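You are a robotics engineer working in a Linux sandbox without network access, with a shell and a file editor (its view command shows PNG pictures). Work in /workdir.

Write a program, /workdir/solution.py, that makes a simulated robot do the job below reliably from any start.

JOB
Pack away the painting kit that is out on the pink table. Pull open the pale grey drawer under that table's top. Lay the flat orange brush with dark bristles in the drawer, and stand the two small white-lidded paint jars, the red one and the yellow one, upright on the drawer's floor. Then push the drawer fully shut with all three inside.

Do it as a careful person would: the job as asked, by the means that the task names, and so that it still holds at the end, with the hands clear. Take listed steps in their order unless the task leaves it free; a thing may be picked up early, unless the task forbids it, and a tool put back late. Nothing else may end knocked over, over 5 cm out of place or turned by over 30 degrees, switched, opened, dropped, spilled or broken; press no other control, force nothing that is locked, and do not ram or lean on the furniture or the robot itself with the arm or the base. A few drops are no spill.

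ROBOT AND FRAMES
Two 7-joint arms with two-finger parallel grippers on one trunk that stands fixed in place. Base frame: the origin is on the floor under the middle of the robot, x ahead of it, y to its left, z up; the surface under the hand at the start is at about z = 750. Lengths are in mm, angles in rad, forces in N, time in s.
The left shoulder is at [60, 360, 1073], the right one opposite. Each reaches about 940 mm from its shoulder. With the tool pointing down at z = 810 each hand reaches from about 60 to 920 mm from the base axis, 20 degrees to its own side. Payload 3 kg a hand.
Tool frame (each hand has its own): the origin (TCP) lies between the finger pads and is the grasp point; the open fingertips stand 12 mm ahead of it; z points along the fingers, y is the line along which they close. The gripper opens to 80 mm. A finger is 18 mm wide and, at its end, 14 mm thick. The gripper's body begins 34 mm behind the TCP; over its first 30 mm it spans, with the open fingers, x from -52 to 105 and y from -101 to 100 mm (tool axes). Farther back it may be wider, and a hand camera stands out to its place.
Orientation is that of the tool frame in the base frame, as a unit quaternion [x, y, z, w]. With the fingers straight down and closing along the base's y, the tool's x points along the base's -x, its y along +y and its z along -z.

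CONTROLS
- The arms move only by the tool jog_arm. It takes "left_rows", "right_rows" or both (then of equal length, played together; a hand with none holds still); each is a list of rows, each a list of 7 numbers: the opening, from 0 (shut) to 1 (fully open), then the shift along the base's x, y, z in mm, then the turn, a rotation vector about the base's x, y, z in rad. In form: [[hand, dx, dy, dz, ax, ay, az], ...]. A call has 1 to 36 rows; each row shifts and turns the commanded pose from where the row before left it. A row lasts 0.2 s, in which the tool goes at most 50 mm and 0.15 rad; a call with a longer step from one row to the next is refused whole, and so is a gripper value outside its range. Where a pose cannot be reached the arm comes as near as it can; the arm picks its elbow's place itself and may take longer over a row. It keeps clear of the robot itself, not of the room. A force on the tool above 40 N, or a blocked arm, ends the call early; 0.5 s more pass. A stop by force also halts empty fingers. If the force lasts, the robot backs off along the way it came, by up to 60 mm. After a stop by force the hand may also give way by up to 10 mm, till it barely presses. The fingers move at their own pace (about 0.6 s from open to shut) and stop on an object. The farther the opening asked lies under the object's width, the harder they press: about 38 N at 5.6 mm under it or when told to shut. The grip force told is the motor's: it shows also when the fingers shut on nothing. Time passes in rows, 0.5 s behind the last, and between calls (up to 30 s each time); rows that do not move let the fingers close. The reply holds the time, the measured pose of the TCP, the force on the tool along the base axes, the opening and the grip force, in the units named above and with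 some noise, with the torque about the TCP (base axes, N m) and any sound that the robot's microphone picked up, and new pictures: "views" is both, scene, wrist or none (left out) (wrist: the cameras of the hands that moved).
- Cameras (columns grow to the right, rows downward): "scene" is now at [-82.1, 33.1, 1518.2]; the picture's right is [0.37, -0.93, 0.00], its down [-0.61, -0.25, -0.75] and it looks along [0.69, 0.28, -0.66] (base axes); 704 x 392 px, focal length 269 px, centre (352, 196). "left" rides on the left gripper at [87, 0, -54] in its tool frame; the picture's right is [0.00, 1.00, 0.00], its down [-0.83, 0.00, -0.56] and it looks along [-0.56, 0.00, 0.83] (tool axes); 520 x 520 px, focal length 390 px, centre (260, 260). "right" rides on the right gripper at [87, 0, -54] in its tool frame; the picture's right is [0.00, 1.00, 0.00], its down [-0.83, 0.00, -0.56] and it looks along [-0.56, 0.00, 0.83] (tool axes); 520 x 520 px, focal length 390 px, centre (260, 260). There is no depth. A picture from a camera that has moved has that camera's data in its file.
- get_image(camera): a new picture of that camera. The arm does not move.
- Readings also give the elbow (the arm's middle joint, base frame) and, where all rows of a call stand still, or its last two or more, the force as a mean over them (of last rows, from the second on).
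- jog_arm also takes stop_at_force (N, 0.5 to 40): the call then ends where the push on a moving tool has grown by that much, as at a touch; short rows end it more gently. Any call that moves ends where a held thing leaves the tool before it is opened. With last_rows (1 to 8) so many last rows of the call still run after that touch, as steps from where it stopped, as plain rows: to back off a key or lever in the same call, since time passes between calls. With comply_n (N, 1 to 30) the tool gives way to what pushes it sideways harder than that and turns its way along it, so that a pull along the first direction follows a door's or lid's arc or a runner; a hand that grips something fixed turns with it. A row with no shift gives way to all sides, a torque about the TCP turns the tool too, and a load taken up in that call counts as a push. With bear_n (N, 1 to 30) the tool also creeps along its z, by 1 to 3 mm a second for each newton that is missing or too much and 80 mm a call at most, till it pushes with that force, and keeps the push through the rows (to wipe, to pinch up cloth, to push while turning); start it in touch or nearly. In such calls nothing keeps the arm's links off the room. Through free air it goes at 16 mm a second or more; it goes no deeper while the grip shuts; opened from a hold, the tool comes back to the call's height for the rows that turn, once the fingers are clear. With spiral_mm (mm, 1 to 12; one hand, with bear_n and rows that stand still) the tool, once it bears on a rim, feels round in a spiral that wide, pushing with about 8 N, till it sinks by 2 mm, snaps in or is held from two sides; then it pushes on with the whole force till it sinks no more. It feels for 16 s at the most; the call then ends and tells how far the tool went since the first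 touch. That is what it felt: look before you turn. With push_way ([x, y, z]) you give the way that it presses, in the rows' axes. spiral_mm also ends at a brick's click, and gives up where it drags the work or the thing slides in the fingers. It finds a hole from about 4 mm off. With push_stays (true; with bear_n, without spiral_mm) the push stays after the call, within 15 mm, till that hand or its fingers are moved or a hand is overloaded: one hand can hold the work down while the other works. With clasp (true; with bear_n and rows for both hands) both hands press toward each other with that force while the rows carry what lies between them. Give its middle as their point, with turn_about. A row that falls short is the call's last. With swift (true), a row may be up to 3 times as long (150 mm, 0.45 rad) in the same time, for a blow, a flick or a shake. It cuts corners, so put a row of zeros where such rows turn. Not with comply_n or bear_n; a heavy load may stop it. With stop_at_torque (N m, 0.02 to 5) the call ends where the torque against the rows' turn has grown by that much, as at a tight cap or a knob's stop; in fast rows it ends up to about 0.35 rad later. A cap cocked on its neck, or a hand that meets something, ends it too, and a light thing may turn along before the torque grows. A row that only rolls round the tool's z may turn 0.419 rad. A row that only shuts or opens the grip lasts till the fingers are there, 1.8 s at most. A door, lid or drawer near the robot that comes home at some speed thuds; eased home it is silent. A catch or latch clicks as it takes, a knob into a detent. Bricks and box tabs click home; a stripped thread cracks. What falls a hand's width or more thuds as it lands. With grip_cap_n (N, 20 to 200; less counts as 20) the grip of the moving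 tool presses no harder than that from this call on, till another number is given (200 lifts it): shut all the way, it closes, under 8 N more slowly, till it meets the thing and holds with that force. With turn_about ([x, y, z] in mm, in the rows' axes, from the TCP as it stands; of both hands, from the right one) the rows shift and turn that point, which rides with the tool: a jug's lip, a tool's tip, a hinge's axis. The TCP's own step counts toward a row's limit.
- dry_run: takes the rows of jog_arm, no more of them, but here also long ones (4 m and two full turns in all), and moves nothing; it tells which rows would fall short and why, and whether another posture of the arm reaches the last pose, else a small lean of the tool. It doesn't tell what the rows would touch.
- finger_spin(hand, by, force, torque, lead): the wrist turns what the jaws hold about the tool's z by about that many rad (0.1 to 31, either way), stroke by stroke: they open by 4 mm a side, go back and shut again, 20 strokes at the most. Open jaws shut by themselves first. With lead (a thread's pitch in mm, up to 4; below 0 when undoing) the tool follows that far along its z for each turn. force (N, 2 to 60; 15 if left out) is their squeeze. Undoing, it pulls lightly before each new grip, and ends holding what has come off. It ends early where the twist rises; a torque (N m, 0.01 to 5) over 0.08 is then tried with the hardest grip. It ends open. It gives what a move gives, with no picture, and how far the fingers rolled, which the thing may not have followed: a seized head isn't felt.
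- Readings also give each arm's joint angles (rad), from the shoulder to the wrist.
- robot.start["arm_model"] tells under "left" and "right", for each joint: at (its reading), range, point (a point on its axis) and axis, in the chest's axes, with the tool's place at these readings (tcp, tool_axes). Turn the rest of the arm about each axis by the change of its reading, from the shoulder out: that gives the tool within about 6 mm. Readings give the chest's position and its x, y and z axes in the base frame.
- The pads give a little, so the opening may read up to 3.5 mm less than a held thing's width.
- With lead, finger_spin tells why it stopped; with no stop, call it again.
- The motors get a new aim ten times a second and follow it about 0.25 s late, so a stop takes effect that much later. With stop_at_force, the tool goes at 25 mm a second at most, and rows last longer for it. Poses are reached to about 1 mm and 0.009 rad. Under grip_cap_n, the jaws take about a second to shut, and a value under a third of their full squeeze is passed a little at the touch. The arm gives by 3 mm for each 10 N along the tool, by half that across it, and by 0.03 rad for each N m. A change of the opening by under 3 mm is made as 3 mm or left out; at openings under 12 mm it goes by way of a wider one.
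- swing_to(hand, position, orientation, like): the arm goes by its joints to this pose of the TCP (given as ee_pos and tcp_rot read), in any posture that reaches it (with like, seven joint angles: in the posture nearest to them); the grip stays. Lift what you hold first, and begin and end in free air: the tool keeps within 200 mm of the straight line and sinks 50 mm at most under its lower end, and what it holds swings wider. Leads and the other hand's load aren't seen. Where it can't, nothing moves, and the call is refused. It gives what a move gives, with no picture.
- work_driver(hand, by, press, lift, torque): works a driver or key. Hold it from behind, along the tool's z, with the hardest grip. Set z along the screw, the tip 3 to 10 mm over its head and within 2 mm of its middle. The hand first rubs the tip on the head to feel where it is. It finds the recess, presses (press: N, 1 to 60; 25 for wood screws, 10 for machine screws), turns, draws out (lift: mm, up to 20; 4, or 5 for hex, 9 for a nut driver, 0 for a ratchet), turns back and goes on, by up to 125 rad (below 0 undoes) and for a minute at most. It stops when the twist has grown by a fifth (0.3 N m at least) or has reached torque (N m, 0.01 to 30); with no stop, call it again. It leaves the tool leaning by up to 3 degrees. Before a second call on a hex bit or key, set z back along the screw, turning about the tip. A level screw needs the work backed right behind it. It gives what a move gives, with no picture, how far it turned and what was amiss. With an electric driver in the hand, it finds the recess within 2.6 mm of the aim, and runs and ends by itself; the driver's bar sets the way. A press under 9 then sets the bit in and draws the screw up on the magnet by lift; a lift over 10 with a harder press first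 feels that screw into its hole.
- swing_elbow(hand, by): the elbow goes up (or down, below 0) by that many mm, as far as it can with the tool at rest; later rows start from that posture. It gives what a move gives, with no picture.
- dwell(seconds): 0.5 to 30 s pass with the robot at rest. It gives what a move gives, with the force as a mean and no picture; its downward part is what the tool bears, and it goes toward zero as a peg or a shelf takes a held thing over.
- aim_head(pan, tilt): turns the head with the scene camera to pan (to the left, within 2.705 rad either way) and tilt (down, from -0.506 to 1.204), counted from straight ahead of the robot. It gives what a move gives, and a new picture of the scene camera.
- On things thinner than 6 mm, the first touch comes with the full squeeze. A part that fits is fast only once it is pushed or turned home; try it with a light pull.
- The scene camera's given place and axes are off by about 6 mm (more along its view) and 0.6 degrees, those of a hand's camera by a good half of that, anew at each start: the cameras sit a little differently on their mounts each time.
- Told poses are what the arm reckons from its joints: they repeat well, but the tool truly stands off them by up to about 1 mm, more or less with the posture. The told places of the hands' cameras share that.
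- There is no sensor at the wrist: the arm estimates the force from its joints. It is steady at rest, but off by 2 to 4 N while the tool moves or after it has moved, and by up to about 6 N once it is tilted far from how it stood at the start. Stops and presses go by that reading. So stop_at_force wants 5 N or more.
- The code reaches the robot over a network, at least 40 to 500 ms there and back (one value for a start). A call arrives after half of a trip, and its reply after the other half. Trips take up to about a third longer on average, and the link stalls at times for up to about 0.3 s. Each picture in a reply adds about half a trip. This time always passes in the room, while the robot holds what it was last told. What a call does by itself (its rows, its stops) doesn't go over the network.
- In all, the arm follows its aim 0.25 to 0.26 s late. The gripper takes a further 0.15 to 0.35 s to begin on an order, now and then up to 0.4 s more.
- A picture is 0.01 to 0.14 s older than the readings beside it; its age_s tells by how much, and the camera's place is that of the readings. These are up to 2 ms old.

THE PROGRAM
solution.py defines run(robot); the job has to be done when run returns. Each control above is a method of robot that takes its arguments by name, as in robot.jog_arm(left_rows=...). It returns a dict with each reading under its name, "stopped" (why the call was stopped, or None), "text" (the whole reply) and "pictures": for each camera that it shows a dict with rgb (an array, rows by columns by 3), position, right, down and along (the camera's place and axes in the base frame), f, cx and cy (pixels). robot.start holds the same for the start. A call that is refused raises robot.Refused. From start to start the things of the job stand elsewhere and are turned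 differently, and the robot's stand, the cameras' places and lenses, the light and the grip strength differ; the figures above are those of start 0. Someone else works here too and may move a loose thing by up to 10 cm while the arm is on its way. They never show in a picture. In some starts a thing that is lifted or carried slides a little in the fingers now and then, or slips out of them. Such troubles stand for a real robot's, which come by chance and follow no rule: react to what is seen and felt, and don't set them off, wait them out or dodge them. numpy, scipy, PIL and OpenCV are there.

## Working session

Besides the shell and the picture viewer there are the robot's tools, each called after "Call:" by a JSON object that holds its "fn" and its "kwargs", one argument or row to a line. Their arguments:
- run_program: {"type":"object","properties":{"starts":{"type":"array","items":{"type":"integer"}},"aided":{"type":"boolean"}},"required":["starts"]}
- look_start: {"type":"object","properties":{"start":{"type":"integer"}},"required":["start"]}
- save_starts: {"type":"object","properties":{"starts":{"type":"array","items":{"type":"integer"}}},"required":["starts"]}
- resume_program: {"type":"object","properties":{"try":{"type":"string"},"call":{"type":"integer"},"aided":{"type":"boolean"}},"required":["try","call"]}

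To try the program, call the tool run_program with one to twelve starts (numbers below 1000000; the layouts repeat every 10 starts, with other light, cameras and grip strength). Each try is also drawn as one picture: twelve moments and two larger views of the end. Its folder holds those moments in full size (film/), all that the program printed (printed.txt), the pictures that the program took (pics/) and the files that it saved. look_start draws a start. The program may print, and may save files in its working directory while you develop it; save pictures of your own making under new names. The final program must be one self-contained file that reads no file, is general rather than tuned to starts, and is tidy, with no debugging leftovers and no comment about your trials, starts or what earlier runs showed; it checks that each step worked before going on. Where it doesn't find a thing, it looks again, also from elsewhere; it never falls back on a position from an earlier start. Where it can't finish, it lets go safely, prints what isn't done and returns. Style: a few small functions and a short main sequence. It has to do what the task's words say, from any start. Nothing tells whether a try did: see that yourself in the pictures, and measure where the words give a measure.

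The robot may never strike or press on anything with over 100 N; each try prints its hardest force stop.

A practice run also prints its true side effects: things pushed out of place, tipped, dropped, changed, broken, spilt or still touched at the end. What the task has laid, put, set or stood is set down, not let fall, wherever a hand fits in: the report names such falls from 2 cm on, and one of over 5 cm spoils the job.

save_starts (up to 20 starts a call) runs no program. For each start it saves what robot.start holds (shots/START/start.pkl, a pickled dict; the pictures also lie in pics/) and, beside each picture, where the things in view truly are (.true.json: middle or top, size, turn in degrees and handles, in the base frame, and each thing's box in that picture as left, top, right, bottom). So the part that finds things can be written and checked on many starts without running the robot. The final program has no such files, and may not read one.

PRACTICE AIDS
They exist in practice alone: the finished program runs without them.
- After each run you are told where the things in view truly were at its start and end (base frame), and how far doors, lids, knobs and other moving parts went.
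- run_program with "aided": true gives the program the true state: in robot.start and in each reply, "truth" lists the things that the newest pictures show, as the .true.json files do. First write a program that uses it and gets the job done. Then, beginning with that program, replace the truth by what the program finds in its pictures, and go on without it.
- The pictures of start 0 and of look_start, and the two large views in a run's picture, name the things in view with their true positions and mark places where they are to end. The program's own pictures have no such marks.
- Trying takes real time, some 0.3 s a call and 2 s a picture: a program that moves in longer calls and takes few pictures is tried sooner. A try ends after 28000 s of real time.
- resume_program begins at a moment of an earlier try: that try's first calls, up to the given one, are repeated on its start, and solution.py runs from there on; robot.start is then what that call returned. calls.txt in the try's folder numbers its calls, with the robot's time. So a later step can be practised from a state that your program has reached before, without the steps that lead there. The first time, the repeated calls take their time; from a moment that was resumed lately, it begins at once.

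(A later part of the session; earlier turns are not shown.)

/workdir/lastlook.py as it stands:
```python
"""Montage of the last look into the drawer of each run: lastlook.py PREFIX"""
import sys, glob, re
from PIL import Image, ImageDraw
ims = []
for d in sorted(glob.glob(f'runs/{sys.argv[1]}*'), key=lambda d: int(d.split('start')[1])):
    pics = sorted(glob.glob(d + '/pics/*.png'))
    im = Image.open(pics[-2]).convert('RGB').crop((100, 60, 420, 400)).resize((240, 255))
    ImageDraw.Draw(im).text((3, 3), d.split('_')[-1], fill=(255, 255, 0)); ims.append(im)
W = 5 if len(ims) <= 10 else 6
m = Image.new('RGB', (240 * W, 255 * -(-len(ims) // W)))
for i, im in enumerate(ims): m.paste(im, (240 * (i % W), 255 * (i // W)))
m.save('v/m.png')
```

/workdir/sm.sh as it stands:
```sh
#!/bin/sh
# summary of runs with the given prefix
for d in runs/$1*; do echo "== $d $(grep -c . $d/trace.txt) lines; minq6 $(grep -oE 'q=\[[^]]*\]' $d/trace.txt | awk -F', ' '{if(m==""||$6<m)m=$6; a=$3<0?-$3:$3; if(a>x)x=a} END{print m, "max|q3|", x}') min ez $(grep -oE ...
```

```bash
cd /workdir && ./sm.sh 024 | grep -v '!pick_up\|!stow\|!track\|set_aside'; python3 lastlook.py 024
```

```text
== runs/024_start1059 203 lines; minq6 -0.04 max|q3| 0.88 min ez 1049
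{ora:P([-85.6 20.4 -87. ] 0.95) red:P([-155. 46.5 -87. ] None) yel:P([-75. -36. -87.] None)}) None
1.63 75.09 209.68 1.49 
== runs/024_start150 245 lines; minq6 0.04 max|q3| 0.74 min ez 1000
{ora:P([-99. 0.1 -87. ] -0.79) red:P([-152. -33.5 -87. ] None) yel:P([-73. 37.5 -87. ] None)}) None
2.29 75.43 209.66 2.44 
== runs/024_start251 294 lines; minq6 0.05 max|q3| 0.81 min ez 997
81:!pack the orange brush is no longer where it was
{ora:P([-99.4 -1.4 -87. ] -0.79) red:P([-150. -34.5 -87. ] None) yel:P([-75.5 67. -87. ] None)}) None
1.52 78.43 210.00 1.78 
== runs/024_start352 174 lines; minq6 -0.04 max|q3| 1.12 min ez 1025
{ora:P([-100.1 -1.9 -87. ] -2.35) red:P([-151. 37.5 -87. ] None) yel:P([-73.5 -34.5 -87. ] None)}) None
0.90 76.76 209.73 1.34 
== runs/024_start453 211 lines; minq6 0.09 max|q3| 0.81 min ez 953
{ora:P([-98.7 -0.3 -87. ] -2.35) red:P([-153. 36. -87.] None) yel:P([-73.5 -36.5 -87. ] None)}) None
1.37 75.62 210.00 1.10 
== runs/024_start554 272 lines; minq6 0.14 max|q3| 0.8 min ez 999
79:!pack the orange brush is no longer where it was
{ora:P([-99.3 0.3 -87. ] 0.79) red:P([-151.5 36.5 -87. ] None) yel:P([-73. -36.5 -87. ] None)}) None
1.42 75.73 210.00 1.43 
== runs/024_start655 244 lines; minq6 0.15 max|q3| 0.8 min ez 995
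{ora:P([-99.8 -1.2 -87. ] 0.79) red:P([-152.5 34. -87. ] None) yel:P([-73.5 -29. -87. ] None)}) None
1.50 75.06 210.00 0.53 
== runs/024_start756 199 lines; minq6 -0.15 max|q3| 1.19 min ez 1056
76:!pack the orange brush is no longer where it was
{ora:P([-98.5 2.5 -87. ] -2.36) red:P([-151. 38. -87.] None) yel:P([-73. -33.5 -87. ] None)}) None
1.52 75.52 209.50 1.33 
== runs/024_start857 241 lines; minq6 0.07 max|q3| 0.84 min ez 1022
{ora:P([-97.1 3.1 -87. ] 0.78) red:P([-151. 39. -87.] None) yel:P([-73. -35.5 -87. ] None)}) None
2.00 75.03 207.41 2.00 
== runs/024_start958 241 lines; minq6 -0.02 max|q3| 0.75 min ez 1000
{ora:P([-101.1 -0.9 -87. ] 0.78) red:P([-153.5 36.5 -87. ] None) yel:P([-74. -37. -87.] None)}) None
1.46 77.11 209.41 1.07 
```

```bash
cd /workdir && ls && cat tr.sh sm.sh mk.sh && wc -l core.py
```

```text
aided1.py
aided2.py
core.py
core_v013.py
core_v014.py
core_v016.py
core_v021.py
core_v023.py
crop.py
ev1.py
ev2.py
ev3.py
ev4.py
ev5.py
ev5b.py
ev6.py
ev7.py
f1.py
f2.py
f3.py
geo.py
inj.py
kin.py
lastlook.py
lib0.py
lib1.py
logs.py
mk.sh
mont.py
pics
runs
rv.py
shots
sl.py
sm.sh
solution.py
st1.py
st10.py
st2.py
st3.py
st4.py
st5.py
st6.py
st7.py
st8.py
st9.py
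start0
summ.py
t1.py
tail.py
tr.sh
v
vm.py
x.py
#!/bin/sh
# short trace: tr.sh run [from] [to]
sed -E 's/ q=\[[^]]*\]//; s/ err=(\[[^]]*\])?//; s/ +/ /g; s/ez=[0-9]+//; s/ow [0-9]+ \((left|right) hand\): /STOP /' runs/$1/trace.txt | cut -c1-130 | sed -n "${2:-1},${3:-999}p"
#!/bin/sh
# summary of runs with the given prefix
for d in runs/$1*; do echo "== $d $(grep -c . $d/trace.txt) lines; minq6 $(grep -oE 'q=\[[^]]*\]' $d/trace.txt | awk -F', ' '{if(m==""||$6<m)m=$6; a=$3<0?-$3:$3; if(a>x)x=a} END{print m, "max|q3|", x}') min ez $(grep -oE 'ez=[0-9]+' $d/trace.txt | cut -c4- | sort -n | head -1)"; grep -nE '^ *(!|>stand_up|>drag|>set_aside)|sound|short' $d/trace.txt | sed -E 's/ q=\[[^]]*\]//; s/ +/ /g' | cut -c1-170; grep '=take_stock' $d/trace.txt | tail -1 | sed -E 's/ +/ /g; s/=take_stock .. //'; grep '=drawer_out' $d/trace.txt | awk '{printf "%s ", $NF} END{print ""}'; done
cat core.py tail.py $1 > solution.py; python3 -c "import solution"; rm -f trace.txt
783 core.py
```

```bash
cd /workdir && sed -n 1,400p core.py
```

```text
"""Pack the brush and the two paint jars into the drawer of the pink table.

The head camera finds the table; the hand cameras find the drawer and the things. Places are
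in the table's frame, in mm: the origin lies on the front edge of the top, above the middle of
the drawer; x runs into the table, y to the left and z up.
"""
from collections import namedtuple

import cv2
import numpy as np
from scipy.spatial.transform import Rotation

INWARD, LEFT, UP = np.eye(3)
LEVEL = INWARD + LEFT
NO_TILT = np.zeros(3)

# The furniture: the heights of its parts, the drawer's measures, and the x where the organisers begin.
TOP_HEIGHT, TOP_THICKNESS = 750, 17
TOP, HANDLE, RIM, FLOOR = 0, -38, -32, -87
DRAWER_WIDTH, DRAWER_TRAVEL, HANDLE_FRONT, AJAR = 195, 210, -2, 80
CLUTTER = 335

# Where things may be, by level: (x from, x to, y from, y to). The brush goes across the drawer's middle.
AREAS = {TOP: (0, 400, -900, 150), FLOOR: (-200, 10, -97, 97)}
BRUSH_SPOT = np.array([-100, 0, FLOOR])

# The hand: the corners of the shut pads in the tool's frame, and its reach with the fingers down.
PAD_TIP, PAD_HEEL = np.array([8.0, 0.0, 9.6]), np.array([-8.0, 0.0, -6.4])
REACH, EASY_REACH = 795, 750

# Where the hand looks from: its place, its yaw, and how far it raises the camera's gaze.
OVER_DRAWER, OVER_TABLE = (-140, 0, 130), (-60, -130, 235)
OUTLOOKS = [(OVER_TABLE, 0, 0.42), (OVER_TABLE, -0.7, 0.42), (OVER_TABLE, 0.5, 0.42), (OVER_DRAWER, 0, 0),
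            ((-210, 0, 100), 0, 0), ((-30, 0, 70), np.pi, 0), ((40, -260, 235), 0, 0.3), ((20, 0, 235), -0.5, 0.3)]

# A tint is log(red / green), log(green / blue) and log(green): the first two give hue and strength.
Colour = namedtuple("Colour", "hue strength darkest")
TABLE_TINT = np.float32([0.32, -0.04, 0])
PINK = Colour((-0.7, 0.38), (0.19, 0.52), 3.9)
WHITE = Colour((-4, 4), (0, 0.19), 4.3)
ORANGE = Colour((0.42, 1.0), (0.25, 3), 3)
RED = Colour((-0.35, 0.35), (0.54, 3), 2.5)
YELLOW = Colour((1.02, 1.5), (0.5, 3), 3)

Thing = namedtuple("Thing", "name colour width lid_radius")
BRUSH = Thing("the orange brush", ORANGE, 16, None)
JARS = Thing("the red jar", RED, 32, 16.8), Thing("the yellow jar", YELLOW, 36, 18.8)
KIT = BRUSH, *JARS
JAR_HEIGHT, CARRY_HEIGHT = 40, 66

# Where a thing is: the spot under its grip, and the way to its head or lid if it lies.
Pose = namedtuple("Pose", "at way")


class Setback(Exception):
    """A step did not go as planned."""


# Geometry

def in_drawer(pose):
    return pose.at[2] < RIM


def heading(angle):
    return np.stack([np.cos(angle), np.sin(angle), np.zeros_like(angle)], axis=-1)


def bearing(vector):
    return np.arctan2(vector[1], vector[0])


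def wrap(angle, about, period=2 * np.pi):
    return about + (angle - about + period / 2) % period - period / 2


def lean(way, by):
    """The tilt that swings the fingers from straight down toward a way."""
    return np.cross(heading(way), UP) * by


def attitude(yaw, tilt):
    """The tool's orientation; without tilt the fingers point down and the camera faces the yaw."""
    return Rotation.from_rotvec(tilt) * Rotation.from_rotvec(UP * yaw) * Rotation.from_quat([0, 1, 0, 0])


def grid(area, z, step=1.0):
    x, y = np.mgrid[area[0]:area[1] + step / 2:step, area[2]:area[3] + step / 2:step]
    return np.dstack([x, y, np.full_like(x, z)])


def around(point, by=12, step=0.5):
    return point + grid((-by, by, -by, by), 0, step)


class Frame:
    """The table's frame in the robot's base frame."""

    def __init__(self):
        self.origin, self.turn = UP * TOP_HEIGHT, Rotation.identity()

    def local(self, point):
        return self.turn.inv().apply(point - self.origin)

    def base(self, point):
        return self.origin + self.turn.apply(point)

    def move(self, to, yaw=0.0):
        self.origin = self.base(to)
        self.turn = self.turn * Rotation.from_rotvec(UP * yaw)


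# Seeing

def shows(tints, colour):
    hue, strength = np.arctan2(tints[..., 1], tints[..., 0]), np.hypot(tints[..., 1], tints[..., 0])
    matches = (hue == hue.clip(*colour.hue)) & (strength == strength.clip(*colour.strength))
    return matches & (tints[..., 2] > colour.darkest)


def blobs(mask, smallest, speck=5):
    """The patches of a mask without its specks, the largest first."""
    mask = cv2.morphologyEx(np.uint8(mask), cv2.MORPH_OPEN, np.ones((speck, speck), np.uint8))
    _, labels, stats, _ = cv2.connectedComponentsWithStats(mask)
    sizes = stats[1:, cv2.CC_STAT_AREA]
    return [labels == i + 1 for i in np.argsort(-sizes) if sizes[i] >= smallest]


class View:
    """A picture as tints, with its camera in the table's frame."""

    def __init__(self, picture, frame):
        self.eye = frame.local(np.array(picture["position"], float))
        self.axes = frame.turn.inv().apply([picture[axis] for axis in ("right", "down", "along")])
        self.f, self.centre = picture["f"], np.array([picture["cx"], picture["cy"]]) - 0.5
        r, g, b = cv2.split(np.log(cv2.GaussianBlur(np.float32(picture["rgb"]), (0, 0), 0.8) + 4))
        self.tints = cv2.merge([r - g, g - b, g])

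    def rays(self, pixels):
        return np.c_[(pixels - self.centre) / self.f, np.ones(len(pixels))] @ self.axes

    def onto(self, rays, z):
        return self.eye + rays * (z - self.eye[2]) / rays[..., 2:]

    def at(self, points):
        """The tints at a two-dimensional array of points; black outside the picture."""
        seen = (points - self.eye) @ self.axes.T
        pixels = self.centre + self.f * seen[..., :2] / np.maximum(seen[..., 2:], 1)
        return cv2.remap(self.tints, np.float32(pixels.clip(-9, 9999)), None, cv2.INTER_LINEAR)


def see_edge(view, slack):
    """The left end of the pink top's front edge as far as it shows, and the table's yaw."""
    top = np.uint8(sum(blobs(shows(view.tints, PINK), 1500), np.zeros(view.tints.shape[:2])))
    rows, columns = np.nonzero(top - cv2.erode(top, None))
    rays = view.rays(np.c_[columns, rows])
    outline = view.onto(rays[rays[:, 2] < -0.3], -TOP_THICKNESS)
    if len(outline) < 100:
        return None
    yaws = bearing(view.axes[2]) + np.linspace(-1.3, 1.3, 521)
    depths = (outline - view.eye) @ heading(yaws).T
    nearest = np.percentile(depths, 2, axis=0)
    on_edge = (abs(depths - nearest) < slack) & (nearest > 0)
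    best = on_edge.sum(axis=0).argmax()
    edge = outline[on_edge[:, best]]
    if len(edge) < 80:
        return None
    middle = edge.mean(axis=0)
    yaw = wrap(bearing(np.linalg.svd(edge - middle, full_matrices=False)[2][0]) + np.pi / 2, yaws[best], np.pi)
    left = heading(yaw + np.pi / 2)
    edge = outline[abs((outline - middle) @ heading(yaw)) < 3 * slack]
    return (middle + left * ((edge - middle) @ left).max()) * [1, 1, 0], yaw


def see_pads(view):
    """The rays to the tip and the heel of the shut finger pads."""
    shade = np.exp(view.tints[330:, 180:340, 2])
    dark, light = np.percentile(shade, [8, 60])
    for pads in blobs(shade < dark + 0.45 * (light - dark), 4000)[:1]:
        middle = int(np.nonzero(pads)[1].mean())
        strip = pads[:, max(middle - 15, 0):middle + 15]
        tip, height = np.median(strip.argmax(axis=0)), np.median(strip.sum(axis=0))
        columns = np.nonzero(pads[int(tip) + 5:int(tip) + 45])[1]
        if 0.69 < len(columns) / 40 / height < 0.78:
            return view.rays(np.array([[columns.mean(), tip], [columns.mean(), tip + height]]) + [180, 329.5])
    return None


def see_handle(view, x, y):
    """The middle of the drawer's handle, the foremost pale bar near x and y."""
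    points = grid((x - 50, x + 50, y - 200, y + 200), HANDLE + 3)
    tints = view.at(points)
    light = cv2.blur(tints[..., 2], (5, 3))
    ridge = light - np.maximum(np.roll(light, 7, axis=0), np.roll(light, -7, axis=0))
    bar = cv2.blur(np.float32(ridge.clip(0, 0.4) * shows(tints, WHITE)), (151, 3), borderType=cv2.BORDER_CONSTANT)
    row = np.nonzero(bar.max(axis=1) >= 0.65 * bar.max())[0][0]
    bar[row + 7:] = 0
    return points[bar >= 0.9 * bar.max()].mean(axis=0) if bar.max() > 0.15 else None


def see_rims(view):
    """The y of the middle between the side walls of the open drawer."""
    points = grid((-170, -90, -135, 135), RIM)
    steps = np.gradient(np.median(view.at(points)[..., 2], axis=0))
    fit = cv2.blur(steps[:-DRAWER_WIDTH] - steps[DRAWER_WIDTH:], (1, 3))
    return points[0, fit.argmax(), 1] + DRAWER_WIDTH / 2


def see_brush(view, level):
    """The brush by its orange handle, which widens toward the bristles."""
    points = grid(AREAS[level], level + 5)
    for blob in blobs(shows(view.at(points), ORANGE), 600):
        middle = points[blob].mean(axis=0)
        axes = np.linalg.svd(points[blob] - middle, full_matrices=False)[2]
        along, across, _ = axes @ (points[blob] - middle).T
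        sense = np.sign(along @ across ** 4)
        axis = sense * axes[0]
        at = middle + axis * ((sense * along).min() + 58) - UP * 5
        if 82 < np.ptp(along) < 120 and np.ptp(across) < 40 and (at[0] > 0) == (level == TOP):
            return Pose(at, bearing(axis))
    return None


def see_lid(view, jar, spots):
    """A jar that stands on one of many spots, by the round top of its white lid."""
    centres = spots.reshape(-1, 1, 3) + UP * JAR_HEIGHT
    ring = heading(np.linspace(0, 2 * np.pi, 36, endpoint=False))
    sight = view.eye - centres.mean(axis=(0, 1))
    blur = np.clip(sight @ sight / sight[2] / view.f / 0.8, 1, 3.5)
    inside, inner, outer = (view.at(centres + ring * (jar.lid_radius + off * blur)) for off in (-4, -1.5, 1))
    step, slope = np.linalg.norm(outer - inner, axis=-1), np.linalg.norm(inner - inside, axis=-1)
    score = (step / (step + 3 * slope + 0.02) * shows(inner, WHITE)).mean(axis=1)
    return Pose(centres[score.argmax(), 0] - UP * JAR_HEIGHT, None) if score.max() > 0.5 else None


def see_lying(view, jar, near):
    """A jar that lies near a spot, by its paint and the bright band of its lid."""
    spots, axes = around(near, 21, 1.75).reshape(-1, 3), heading(np.linspace(0, 2 * np.pi, 48, endpoint=False))
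    sides = np.cross(axes, view.eye - near - UP * jar.lid_radius)
    sides /= np.linalg.norm(sides, axis=1, keepdims=True)
    turns = np.linspace(-1.1, 1.1, 6)[:, None]
    arcs = np.cross(sides, axes)[:, None] * np.cos(turns) + sides[:, None] * np.sin(turns)
    spots, axes, arcs = spots.repeat(len(axes), 0), np.tile(axes, (len(spots), 1)), np.tile(arcs, (len(spots), 1, 1))
    foot, shoulder, neck, lid, beyond = (
        view.at((spots + UP * jar.lid_radius + axes * along)[:, None] + arcs * (jar.lid_radius + wider))
        for along, wider in ((-14, -2), (0, -2), (7, -2), (15, 0), (23, 0)))
    paint = shows(np.hstack([foot, shoulder]), jar.colour).mean(axis=1)
    band = (shows(lid, WHITE) * ((lid - np.maximum(neck, beyond))[..., 2] / 0.25).clip(0, 1)).mean(axis=1)
    fit = band * (paint + 0.3)
    best = fit >= 0.95 * fit.max()
    return Pose(spots[best].mean(axis=0), bearing(axes[best].mean(axis=0))) if fit.max() > 0.33 else None


def see_jar(view, jar, level):
    """A jar by its paint, with its lid on top or else beside it."""
    points = grid(AREAS[level], level + 14)
    for blob in blobs(shows(view.at(points), jar.colour), 150):
        paint = points[blob].mean(axis=0) - UP * 14
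        foot = paint + heading(bearing(paint - view.eye)) * 13
        pose = see_lid(view, jar, around(foot))
        if not pose and paint[0] < CLUTTER and view.at(around(foot + UP * JAR_HEIGHT, 20))[..., 2].all():
            pose = see_lying(view, jar, paint)
        if pose and (pose.at[0] > 0) == (level == TOP):
            return pose
    return None


def see(view, thing):
    """A thing on the table or in the open drawer."""
    poses = (see_brush(view, level) if thing is BRUSH else see_jar(view, thing, level) for level in AREAS)
    return next(filter(None, poses), None)


# Moving

class Arm:
    """One arm with its gripper and camera, moved in the table's frame."""

    def __init__(self, robot, side, frame):
        self.robot, self.side, self.frame = robot, side, frame
        self.sign = 1 if side == "left" else -1
        self.reading, self.opening = robot.start, 80
        self.camera_shift = self.colour_cast = self.taken_from = None

    @property
    def at(self):
        return self.frame.local(np.array(self.reading[self.side + "_ee_pos"]))

    @property
    def rotation(self):
        return self.frame.turn.inv() * Rotation.from_quat(self.reading[self.side + "_tcp_rot"])

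    @property
    def width(self):
        return self.reading[self.side + "_width"]

    def outward(self, point):
        """The level way from the shoulder to a point."""
        return (point - self.frame.local(np.array([60, 360 * self.sign, 0]))) * LEVEL

    def distance(self, point):
        return np.linalg.norm(self.outward(point), axis=-1)

    def mid_yaw(self, point):
        """The yaw in the middle of the wrist's range, with the hand over a point."""
        return bearing(self.outward(point)) - 0.8 * self.sign

    def posture(self):
        """The tool's yaw, counted within the wrist's range, and its tilt."""
        fingers = self.rotation.apply(UP)
        tilt = lean(bearing(fingers), np.arctan2(np.hypot(*fingers[:2]), -fingers[2]))
        yaw = bearing((Rotation.from_rotvec(-tilt) * self.rotation).apply(-INWARD))
        return wrap(yaw, self.mid_yaw(self.at)), tilt

    def move(self, to=None, yaw=None, tilt=None, opening=None, step=35, **options):
        """Go straight to a pose; what is left out stays. Returns why it was stopped, if it was."""
        yaw_now, tilt_now = self.posture()
        yaw, tilt = yaw_now if yaw is None else yaw, tilt_now if tilt is None else tilt
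        shift = np.zeros(3) if to is None else to - self.at
        self.opening = self.opening if opening is None else opening
        turn = abs(yaw - yaw_now) + np.linalg.norm(tilt - tilt_now)
        count = int(max(np.linalg.norm(shift) / step, turn / 0.14)) + 1
        path = [self.frame.turn * attitude(yaw_now + part * (yaw - yaw_now), tilt_now + part * (tilt - tilt_now))
                for part in np.linspace(0, 1, count + 1)]
        rows = [np.r_[self.opening / 80, self.frame.turn.apply(shift) / count, (b * a.inv()).as_rotvec()].tolist()
                for a, b in zip(path, path[1:])]
        for first in range(0, count, 36):
            self.reading = self.robot.jog_arm(**{self.side + "_rows": rows[first:first + 36]}, **options)
            if self.reading["stopped"]:
                break
        return self.reading["stopped"]

    def go(self, to, *pose, **options):
        """A move that has to get there."""
        stopped = self.move(to, *pose, **options)
        if stopped or np.linalg.norm(self.at - to) > 8:
            raise Setback(stopped or f"the {self.side} hand fell short")

    def swing(self, to, yaw, tilt):
        """Go through free air by the joints, which keeps the elbow on top in wide turns."""
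        out = self.outward(to)
        shoulder, wrist = -self.sign * bearing(self.frame.turn.apply(out)), self.sign * (yaw - bearing(out))
        try:
            self.reading = self.robot.swing_to(hand=self.side, position=self.frame.base(to).tolist(),
                                               orientation=(self.frame.turn * attitude(yaw, tilt)).as_quat().tolist(),
                                               like=[shoulder, 0, 0, 1.8, 0, 0.8, wrist])
        except self.robot.Refused:
            self.move(to, yaw, tilt)
        if self.reading["stopped"]:
            raise Setback(self.reading["stopped"])

    def feel(self, expected, force=9):
        """Creep on to a touch at about the expected place; one that comes early is tried again."""
        beyond = expected + 8 * (expected - self.at) / np.linalg.norm(expected - self.at)
        for _ in range(4):
            before = self.at
            self.move(beyond, step=1.5, stop_at_force=force)
            if np.linalg.norm(self.at - beyond) < 12 or np.linalg.norm(self.at - before) < 2:
                break
        return np.linalg.norm(self.at - beyond) > 2.5

    def picture(self):
        return View(self.robot.get_image(camera=self.side)["pictures"][self.side], self.frame)

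    def look(self):
        """The hand camera's corrected view, without the fingers."""
        view = self.picture()
        view.eye += self.rotation.apply(self.camera_shift)
        view.tints -= self.colour_cast
        view.tints[350:, abs(np.arange(520) - 260) >= 1.9 * self.width] = 0
        return view

    def look_from(self, point, yaw=0, raised=0):
        self.swing(point, wrap(yaw, self.mid_yaw(point)), lean(yaw, raised))
        return self.look()

    def calibrate(self):
        """Learn the camera's true place from the shut pads, and its colour cast from the table."""
        for y in (0, -50, -100, -150):
            self.swing([0, y, 90], 0, NO_TILT)
            self.move(opening=0)
            view = self.picture()
            rays, pink = see_pads(view), view.tints[shows(view.tints, PINK)]
            if rays is not None and len(pink) > 20000:
                depth = np.linalg.pinv(np.c_[rays[0], -rays[1]])[0] @ self.rotation.apply(PAD_TIP - PAD_HEEL)
                self.camera_shift = PAD_TIP + self.rotation.inv().apply(self.at - depth * rays[0] - view.eye)
                self.colour_cast = (np.median(pink, axis=0) - TABLE_TINT) * LEVEL
                return
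        raise Setback(f"the {self.side} camera does not see its fingers")

    def let_go(self):
        """Put what is held back where it came from, and rise clear."""
        self.move()
        if self.taken_from and self.width > 9:
            grip, yaw, tilt = self.taken_from
            self.move(self.at * LEVEL + UP * CARRY_HEIGHT)
            self.move(grip * LEVEL + UP * CARRY_HEIGHT, yaw, tilt, step=20)
            self.feel(grip)
        self.withdraw()
```

```bash
cd /workdir && sed -n 400,800p core.py
```

```text
    def withdraw(self):
        """Open a little and rise clear."""
        self.taken_from, tilt = None, self.posture()[1]
        if self.opening == 0 and self.width > 3:
            self.move(opening=min(self.width + 19, 80))
        if np.linalg.norm(tilt) > 1.2:
            self.move(self.at - 22 * self.rotation.apply(UP))
            self.move(self.at + 60 * UP, tilt=tilt * 0.65)
        self.move(self.at * LEVEL + UP * max(self.at[2], 100))
        if np.linalg.norm(tilt) > 0.1:
            self.move(tilt=NO_TILT)

    def park(self):
        aside = self.frame.local(np.array([400, 500 * self.sign, 1030]))
        self.move(aside, bearing(self.outward(aside)), NO_TILT)


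class Arms:
    """Both arms, of which one works while the other is parked."""

    def __init__(self, robot):
        self.robot, self.frame = robot, Frame()
        self.left, self.right = Arm(robot, "left", self.frame), Arm(robot, "right", self.frame)
        self.busy = self.right

    def take(self, arm):
        if arm is not self.busy:
            self.busy.park()
            self.busy = arm
        if arm.camera_shift is None:
            arm.calibrate()
        return arm

    def take_for(self, point):
        nearest = min(self.left, self.right, key=lambda arm: arm.distance(point))
        return self.take(self.busy if self.busy.distance(point) < EASY_REACH else nearest)

    def take_for_drawer(self):
        return self.take(self.right if self.right.distance(np.zeros(3)) < REACH + 10 else self.left)


# Finding and working the drawer

def find_table(arms):
    """Lay the frame on the table's front edge, near its left end."""
    arms.left.park()
    arms.right.park()
    for pan in (0, -0.6, 0.6, -1.2, 1.2):
        edge = see_edge(View(arms.robot.aim_head(pan=pan, tilt=0.8)["pictures"]["scene"], arms.frame), 6)
        if edge:
            arms.frame.move(*edge)
            arms.frame.move(-170 * LEFT)
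            return
    raise Setback("the pink table is not in sight")


def centre_on_handle(arms, y):
    """Look down on the table's edge; if the handle shows, lay the frame there."""
    view = arms.take_for_drawer().look_from([0, y, 90])
    edge, handle = see_edge(view, 2), see_handle(view, 0, y)
    if edge is None or handle is None:
        return False
    end, yaw = edge
    left = heading(yaw + np.pi / 2)
    arms.frame.move(end + left * ((handle - end) @ left), yaw)
    return True


def find_drawer(arms):
    """Go along the table's edge till the handle shows, then look again from right above it."""
    if not (any(centre_on_handle(arms, y) for y in (0, -150, -300, 120)) and centre_on_handle(arms, 0)):
        raise Setback("the drawer is not in sight")


def drawer_out(arm, *guesses):
    """How far the drawer stands out, seen from above where its handle may be."""
    for guess in guesses:
        handle = see_handle(arm.look_from([-guess, 0, 90]), -guess, 0)
        if handle is not None:
            return HANDLE_FRONT - handle[0]
    raise Setback("the drawer's handle is not in sight")


def pull_handle(arm, out):
    """Pinch the handle from the front and pull the drawer ajar."""
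    bar = np.array([HANDLE_FRONT - out, 0, HANDLE])
    yaw, tilt = -np.pi / 2 * arm.sign, lean(0, np.pi / 2 + 0.25)
    ahead = attitude(yaw, tilt).apply(UP)
    arm.go([-100, 0, 90], yaw, NO_TILT)
    arm.go([-80 - out / 2, 0, 0], tilt=lean(0, 1.5))
    arm.go(bar - 30 * ahead, yaw, tilt, 20)
    arm.feel(bar - 5 * ahead)
    arm.move(opening=0)
    if not 3 < arm.width < 9:
        raise Setback("the handle is not between the fingers")
    arm.move(arm.at - (AJAR - out) * INWARD, step=10, comply_n=5)
    arm.withdraw()


def pull_front(arm, out):
    """Reach in behind the drawer's front and draw it out to its stop."""
    arm.go([32 - out, 0, 30], 0, NO_TILT, 0)
    arm.go([32 - out, 0, -30], step=8, stop_at_force=12)
    arm.go([-172, 0, -30], step=12)
    arm.feel([-186, 0, -30], 12)
    arm.go(arm.at + 10 * INWARD)
    arm.withdraw()


def open_drawer(arms):
    """Pull the drawer right out, and centre the frame between its walls."""
    arm = arms.take_for_drawer()
    out = drawer_out(arm, 0, AJAR, 150, DRAWER_TRAVEL)
    if out < AJAR - 12:
        pull_handle(arm, out)
        out = drawer_out(arm, AJAR, 0)
    if AJAR - 12 <= out < DRAWER_TRAVEL - 10:
        pull_front(arm, out)
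        out = drawer_out(arm, DRAWER_TRAVEL, 150, AJAR)
    if out < DRAWER_TRAVEL - 10:
        raise Setback("the drawer has not come out far enough")
    arms.frame.move(LEFT * see_rims(arm.look_from(OVER_DRAWER)))


def shut_drawer(arms):
    """Push the drawer home by its handle, with shut fingers; harder, if it is not home yet."""
    arm, before_handle = arms.take_for_drawer(), -38 - DRAWER_TRAVEL
    for force in (12, 20, 30):
        arm.swing([-DRAWER_TRAVEL, 0, 90], 0, NO_TILT)
        arm.go([before_handle, 0, 30], 0, lean(0, 0.6), 0)
        arm.go([before_handle, 0, -40], step=15)
        arm.move([-32, 0, -40], step=10)
        arm.feel([-11, 0, -40], force)
        arm.go(arm.at - 30 * INWARD)
        arm.withdraw()
        if drawer_out(arm, 0, AJAR, 150) < 3:
            return
    raise Setback("the drawer does not go home")


# Packing

def clear_of(packed, spots, by):
    """Those of the spots that are so far from the packed jars."""
    spots = spots.reshape(-1, 3)
    for pose in packed.values():
        if pose.way is None:
            spots = spots[np.linalg.norm(spots - pose.at, axis=1) > by]
    return spots


def search(arms, thing, packed):
    """Look over the table and into the drawer till a thing shows.

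    A jar that stands in the drawer hides its paint, so there a lid too many counts as the jar.
    """
    for point, yaw, raised in OUTLOOKS:
        view = arms.take_for(point).look_from(point, yaw, raised)
        pose = see(view, thing)
        if not pose and thing is not BRUSH and point == OVER_DRAWER:
            pose = see_lid(view, thing, clear_of(packed, grid((-180, -10, -78, 78), FLOOR), 28))
        if pose:
            return pose
    raise Setback(f"{thing.name} is not in sight")


def find_room(arm, near):
    """A spot on bare table, well within an arm's reach and not far from a place."""
    points = grid((0, CLUTTER, -500, 150), TOP, 5)
    bare = cv2.medianBlur(np.uint8(shows(arm.look_from(*OUTLOOKS[0]).at(points), PINK)), 5)
    room = 5 * cv2.distanceTransform(bare, cv2.DIST_L2, 5)
    usable = (arm.distance(points) < EASY_REACH - 15) & (points[..., 0] >= 70) & (room > 45)
    if not usable.any():
        raise Setback("there is no room on the table")
    worth = room.clip(0, 110) - 0.2 * np.linalg.norm(points - near, axis=-1)
    return points[usable][worth[usable].argmax()]


def reaching(arm, point):
    """The outward tilt that the hand needs to get to a point."""
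    beyond = arm.distance(point) - REACH
    return lean(bearing(arm.outward(point)), min(0.3 + max(beyond - 35, 0) / 170, 0.75) if beyond > 0 else 0)


def opening_for(thing, pose):
    return thing.width + (30 if not in_drawer(pose) else 8 if pose.way is None else 18)


def leeway(thing, pose, yaw):
    """The room between the hand and the furniture, as it reaches for a thing in the drawer."""
    if thing is BRUSH:
        return 12 - np.linalg.norm(pose.at - BRUSH_SPOT) - 40 * abs(abs(yaw) - np.pi / 4)
    (x, y, _), (c, s), finger = pose.at, abs(heading(yaw)[:2]), opening_for(thing, pose) / 2 + 14
    return min(95 - abs(y) - finger * c - 9 * s, 190 + x - finger * s - 9 * c, -x - np.hypot(56 * c, 103 * s))


def grasp_for(arm, thing, pose):
    """The hand's yaw and tilt for a thing. A tilted hand has its camera on top if it can."""
    out, tilt = bearing(arm.outward(pose.at)), reaching(arm, pose.at)
    if in_drawer(pose):
        yaws = wrap((pose.way or 0) + np.array([0] if thing is BRUSH else [0, np.pi / 2]), 0, np.pi)
        return max(yaws, key=lambda yaw: leeway(thing, pose, yaw)), NO_TILT
    if pose.way is not None:
        return wrap(pose.way, out - 0.4 * arm.sign, np.pi), tilt * min(1, 0.45 / (np.linalg.norm(tilt) + 1e-9))
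    return out - np.pi * arm.sign if tilt.any() else out, tilt


def track(view, thing, pose):
    """A thing's pose, seen anew from close by. The old one holds while its spot is not bare."""
    if thing is BRUSH:
        seen = see(view, thing)
    else:
        seen = see_lid(view, thing, around(pose.at)) if pose.way is None else see_lying(view, thing, pose.at)
    if np.linalg.norm(seen.at - pose.at) > 30 if seen else shows(view.at(pose.at[None, None]), PINK).all():
        raise Setback(f"{thing.name} is no longer where it was")
    return seen or pose


def pick_up(arm, thing, pose, yaw, tilt):
    """Come down on a thing, looking at it on the way, grip it and lift it."""
    back = -attitude(yaw, tilt).apply(UP)
    height = UP * (12 if thing is BRUSH else 19.5 if tilt.any() else 21.5)
    arm.swing(pose.at + height + back * 200, yaw, tilt)
    for distance in (110, 65 if in_drawer(pose) else 45):
        arm.go(pose.at + height + back * distance, yaw, tilt, opening_for(thing, pose))
        before, pose = pose, track(arm.look(), thing, pose)
        yaw += 0 if pose.way is None else wrap(pose.way - before.way, 0, np.pi)
    arm.go(pose.at + height + back * (10 if thing is BRUSH else 0), yaw, tilt, step=8, stop_at_force=12)
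    if thing is BRUSH:
        arm.feel(pose.at + height)
        arm.go(arm.at + UP * 1.5)
    arm.move(opening=0)
    arm.taken_from = arm.at, yaw, tilt
    carry(arm, thing, arm.at * LEVEL + UP * CARRY_HEIGHT)


def carry(arm, thing, to, *pose, **options):
    """Move with a thing in the hand, and make sure that it is still there."""
    arm.go(to, *pose, step=20, **options)
    if abs(arm.width - thing.width) > 8:
        raise Setback(f"{thing.name} is not in the hand")


def set_down(arm, thing, spot, *pose):
    """Lower a thing onto a spot till it rests there, then let go."""
    carry(arm, thing, spot * LEVEL + UP * CARRY_HEIGHT, *pose)
    carry(arm, thing, spot + UP * (28 if thing is BRUSH else 42), stop_at_force=12)
    if not arm.feel(spot + UP * (13 if thing is BRUSH else 21)):
        raise Setback(f"{thing.name} met nothing to rest on")
    arm.withdraw()


def stand_up(arm, jar, pose, yaw, tilt):
    """Lay a fallen jar crosswise to the arm, then take it from the lid's side and tip it up."""
    spot = find_room(arm, pose.at)
    pick_up(arm, jar, pose, yaw, tilt)
    base_way = bearing(arm.outward(spot)) - np.pi / 2 * arm.sign
    turn = wrap(base_way + np.pi - pose.way, arm.mid_yaw(spot) - yaw)
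    set_down(arm, jar, spot, yaw + turn, Rotation.from_rotvec(UP * turn).apply(tilt))
    pick_up(arm, jar, Pose(spot, base_way + np.pi), base_way, lean(base_way, 0.45))
    set_down(arm, jar, spot, None, lean(arm.posture()[0], -0.85))


def drag_nearer(arm, pose):
    """Press the shut fingers on a brush that is too far off to be gripped, and slide it nearer."""
    out = bearing(arm.outward(pose.at))
    spot, yaw = pose.at + 4 * heading(out), out - np.pi * arm.sign
    tilt = reaching(arm, spot + 20 * heading(out))
    arm.swing(spot - 200 * attitude(yaw, tilt).apply(UP), yaw, tilt)
    arm.go(spot + UP * 55, yaw, tilt, 0)
    arm.feel(spot + UP * 20)
    arm.move(arm.at - heading(out) * (arm.distance(spot) - EASY_REACH), step=6, bear_n=8, push_way=[0, 0, -1])
    arm.withdraw()


def set_aside(arm, jar, pose):
    """Stand a jar on a free spot within easy reach."""
    spot = find_room(arm, pose.at)
    pick_up(arm, jar, pose, *grasp_for(arm, jar, pose))
    set_down(arm, jar, spot)


def make_way(arms, brush):
    """Set aside a jar that leaves no room for a finger beside the brush."""
    view = arms.busy.look()
    for jar in JARS:
        pose = see_jar(view, jar, TOP)
        if pose and np.linalg.norm(pose.at - brush.at) < 66:
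            set_aside(arms.take_for(pose.at), jar, pose)


def jar_spot(packed):
    """The spot in the drawer that is farthest from the brush and leaves the other jar alone."""
    spots = grid((-152, -74, -36, 36), FLOOR, 6).reshape(-1, 3)
    room = np.zeros(len(spots))
    for pose in packed.values():
        if pose.way is None:
            room -= 999 * (abs(spots - pose.at)[:, 0] < 55)
        else:
            room += abs((spots - pose.at) @ heading(pose.way + np.pi / 2))
    return spots[room.argmax()]


def stow(arm, thing, pose, grasp, packed):
    """Take a thing to its spot in the drawer; gives its pose there."""
    goal = Pose(BRUSH_SPOT, -np.pi / 4 * arm.sign) if thing is BRUSH else Pose(jar_spot(packed), None)
    pick_up(arm, thing, pose, *grasp)
    carry(arm, thing, [35, 60 * arm.sign, CARRY_HEIGHT], goal.way or 0)
    set_down(arm, thing, goal.at)
    return goal


def pack(arms, thing, packed):
    """Bring a thing into the drawer; first, if need be, nearer or onto its base.

    What has slipped into the drawer is set down anew, if the hand can get at it.
    """
    for _ in range(4):
        pose = search(arms, thing, packed)
        if thing is BRUSH:
            make_way(arms, pose)
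        arm = arms.take_for(pose.at)
        grasp, fallen = grasp_for(arm, thing, pose), thing is not BRUSH and pose.way is not None
        if in_drawer(pose) and leeway(thing, pose, grasp[0]) < 0:
            if fallen:
                break
            return pose
        if fallen:
            stand_up(arm, thing, pose, *grasp)
        elif arm.distance(pose.at) <= REACH:
            return stow(arm, thing, pose, grasp, packed)
        elif thing is BRUSH:
            drag_nearer(arm, pose)
        else:
            set_aside(arm, thing, pose)
    raise Setback(f"{thing.name} cannot be got hold of")


def take_stock(arms, packed):
    """Look into the drawer, and strike from the packed things what does not show there."""
    view = arms.busy.look_from(OVER_DRAWER)
    for thing, pose in list(packed.items()):
        packed[thing] = see_brush(view, FLOOR) if thing is BRUSH else see_lid(view, thing, around(pose.at))
        if not packed[thing]:
            del packed[thing]


def fill_drawer(arms, packed):
    """Pack one thing after the other till all show in the drawer."""
    for _ in range(2 * len(KIT)):
        thing = next(thing for thing in KIT if thing not in packed)
        packed[thing] = persist(pack, arms, thing, packed)
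        take_stock(arms, packed)
        if len(packed) == len(KIT):
            return
    raise Setback(f"{thing.name} does not stay in its place")


# The job

def persist(step, arms, *arguments, tries=5):
    """Do a step; after a setback, let go and try it again."""
    for _ in range(tries):
        try:
            return step(arms, *arguments)
        except (Setback, arms.robot.Refused) as setback:
            print("Setback:", setback)
            arms.busy.let_go()
    raise Setback(f"{tries} attempts to {step.__name__.replace('_', ' ')} failed")


def run(robot):
    arms, packed = Arms(robot), {}
    try:
        find_table(arms)
        persist(find_drawer, arms, tries=2)
        persist(open_drawer, arms, tries=4)
        fill_drawer(arms, packed)
        persist(shut_drawer, arms, tries=2)
    except (Setback, robot.Refused) as setback:
        left_out = [thing.name for thing in KIT if thing not in packed]
        print("Not done:", *(f"packing {name}," for name in left_out), "shutting the drawer. Reason:", setback)
    arms.busy.park()
```

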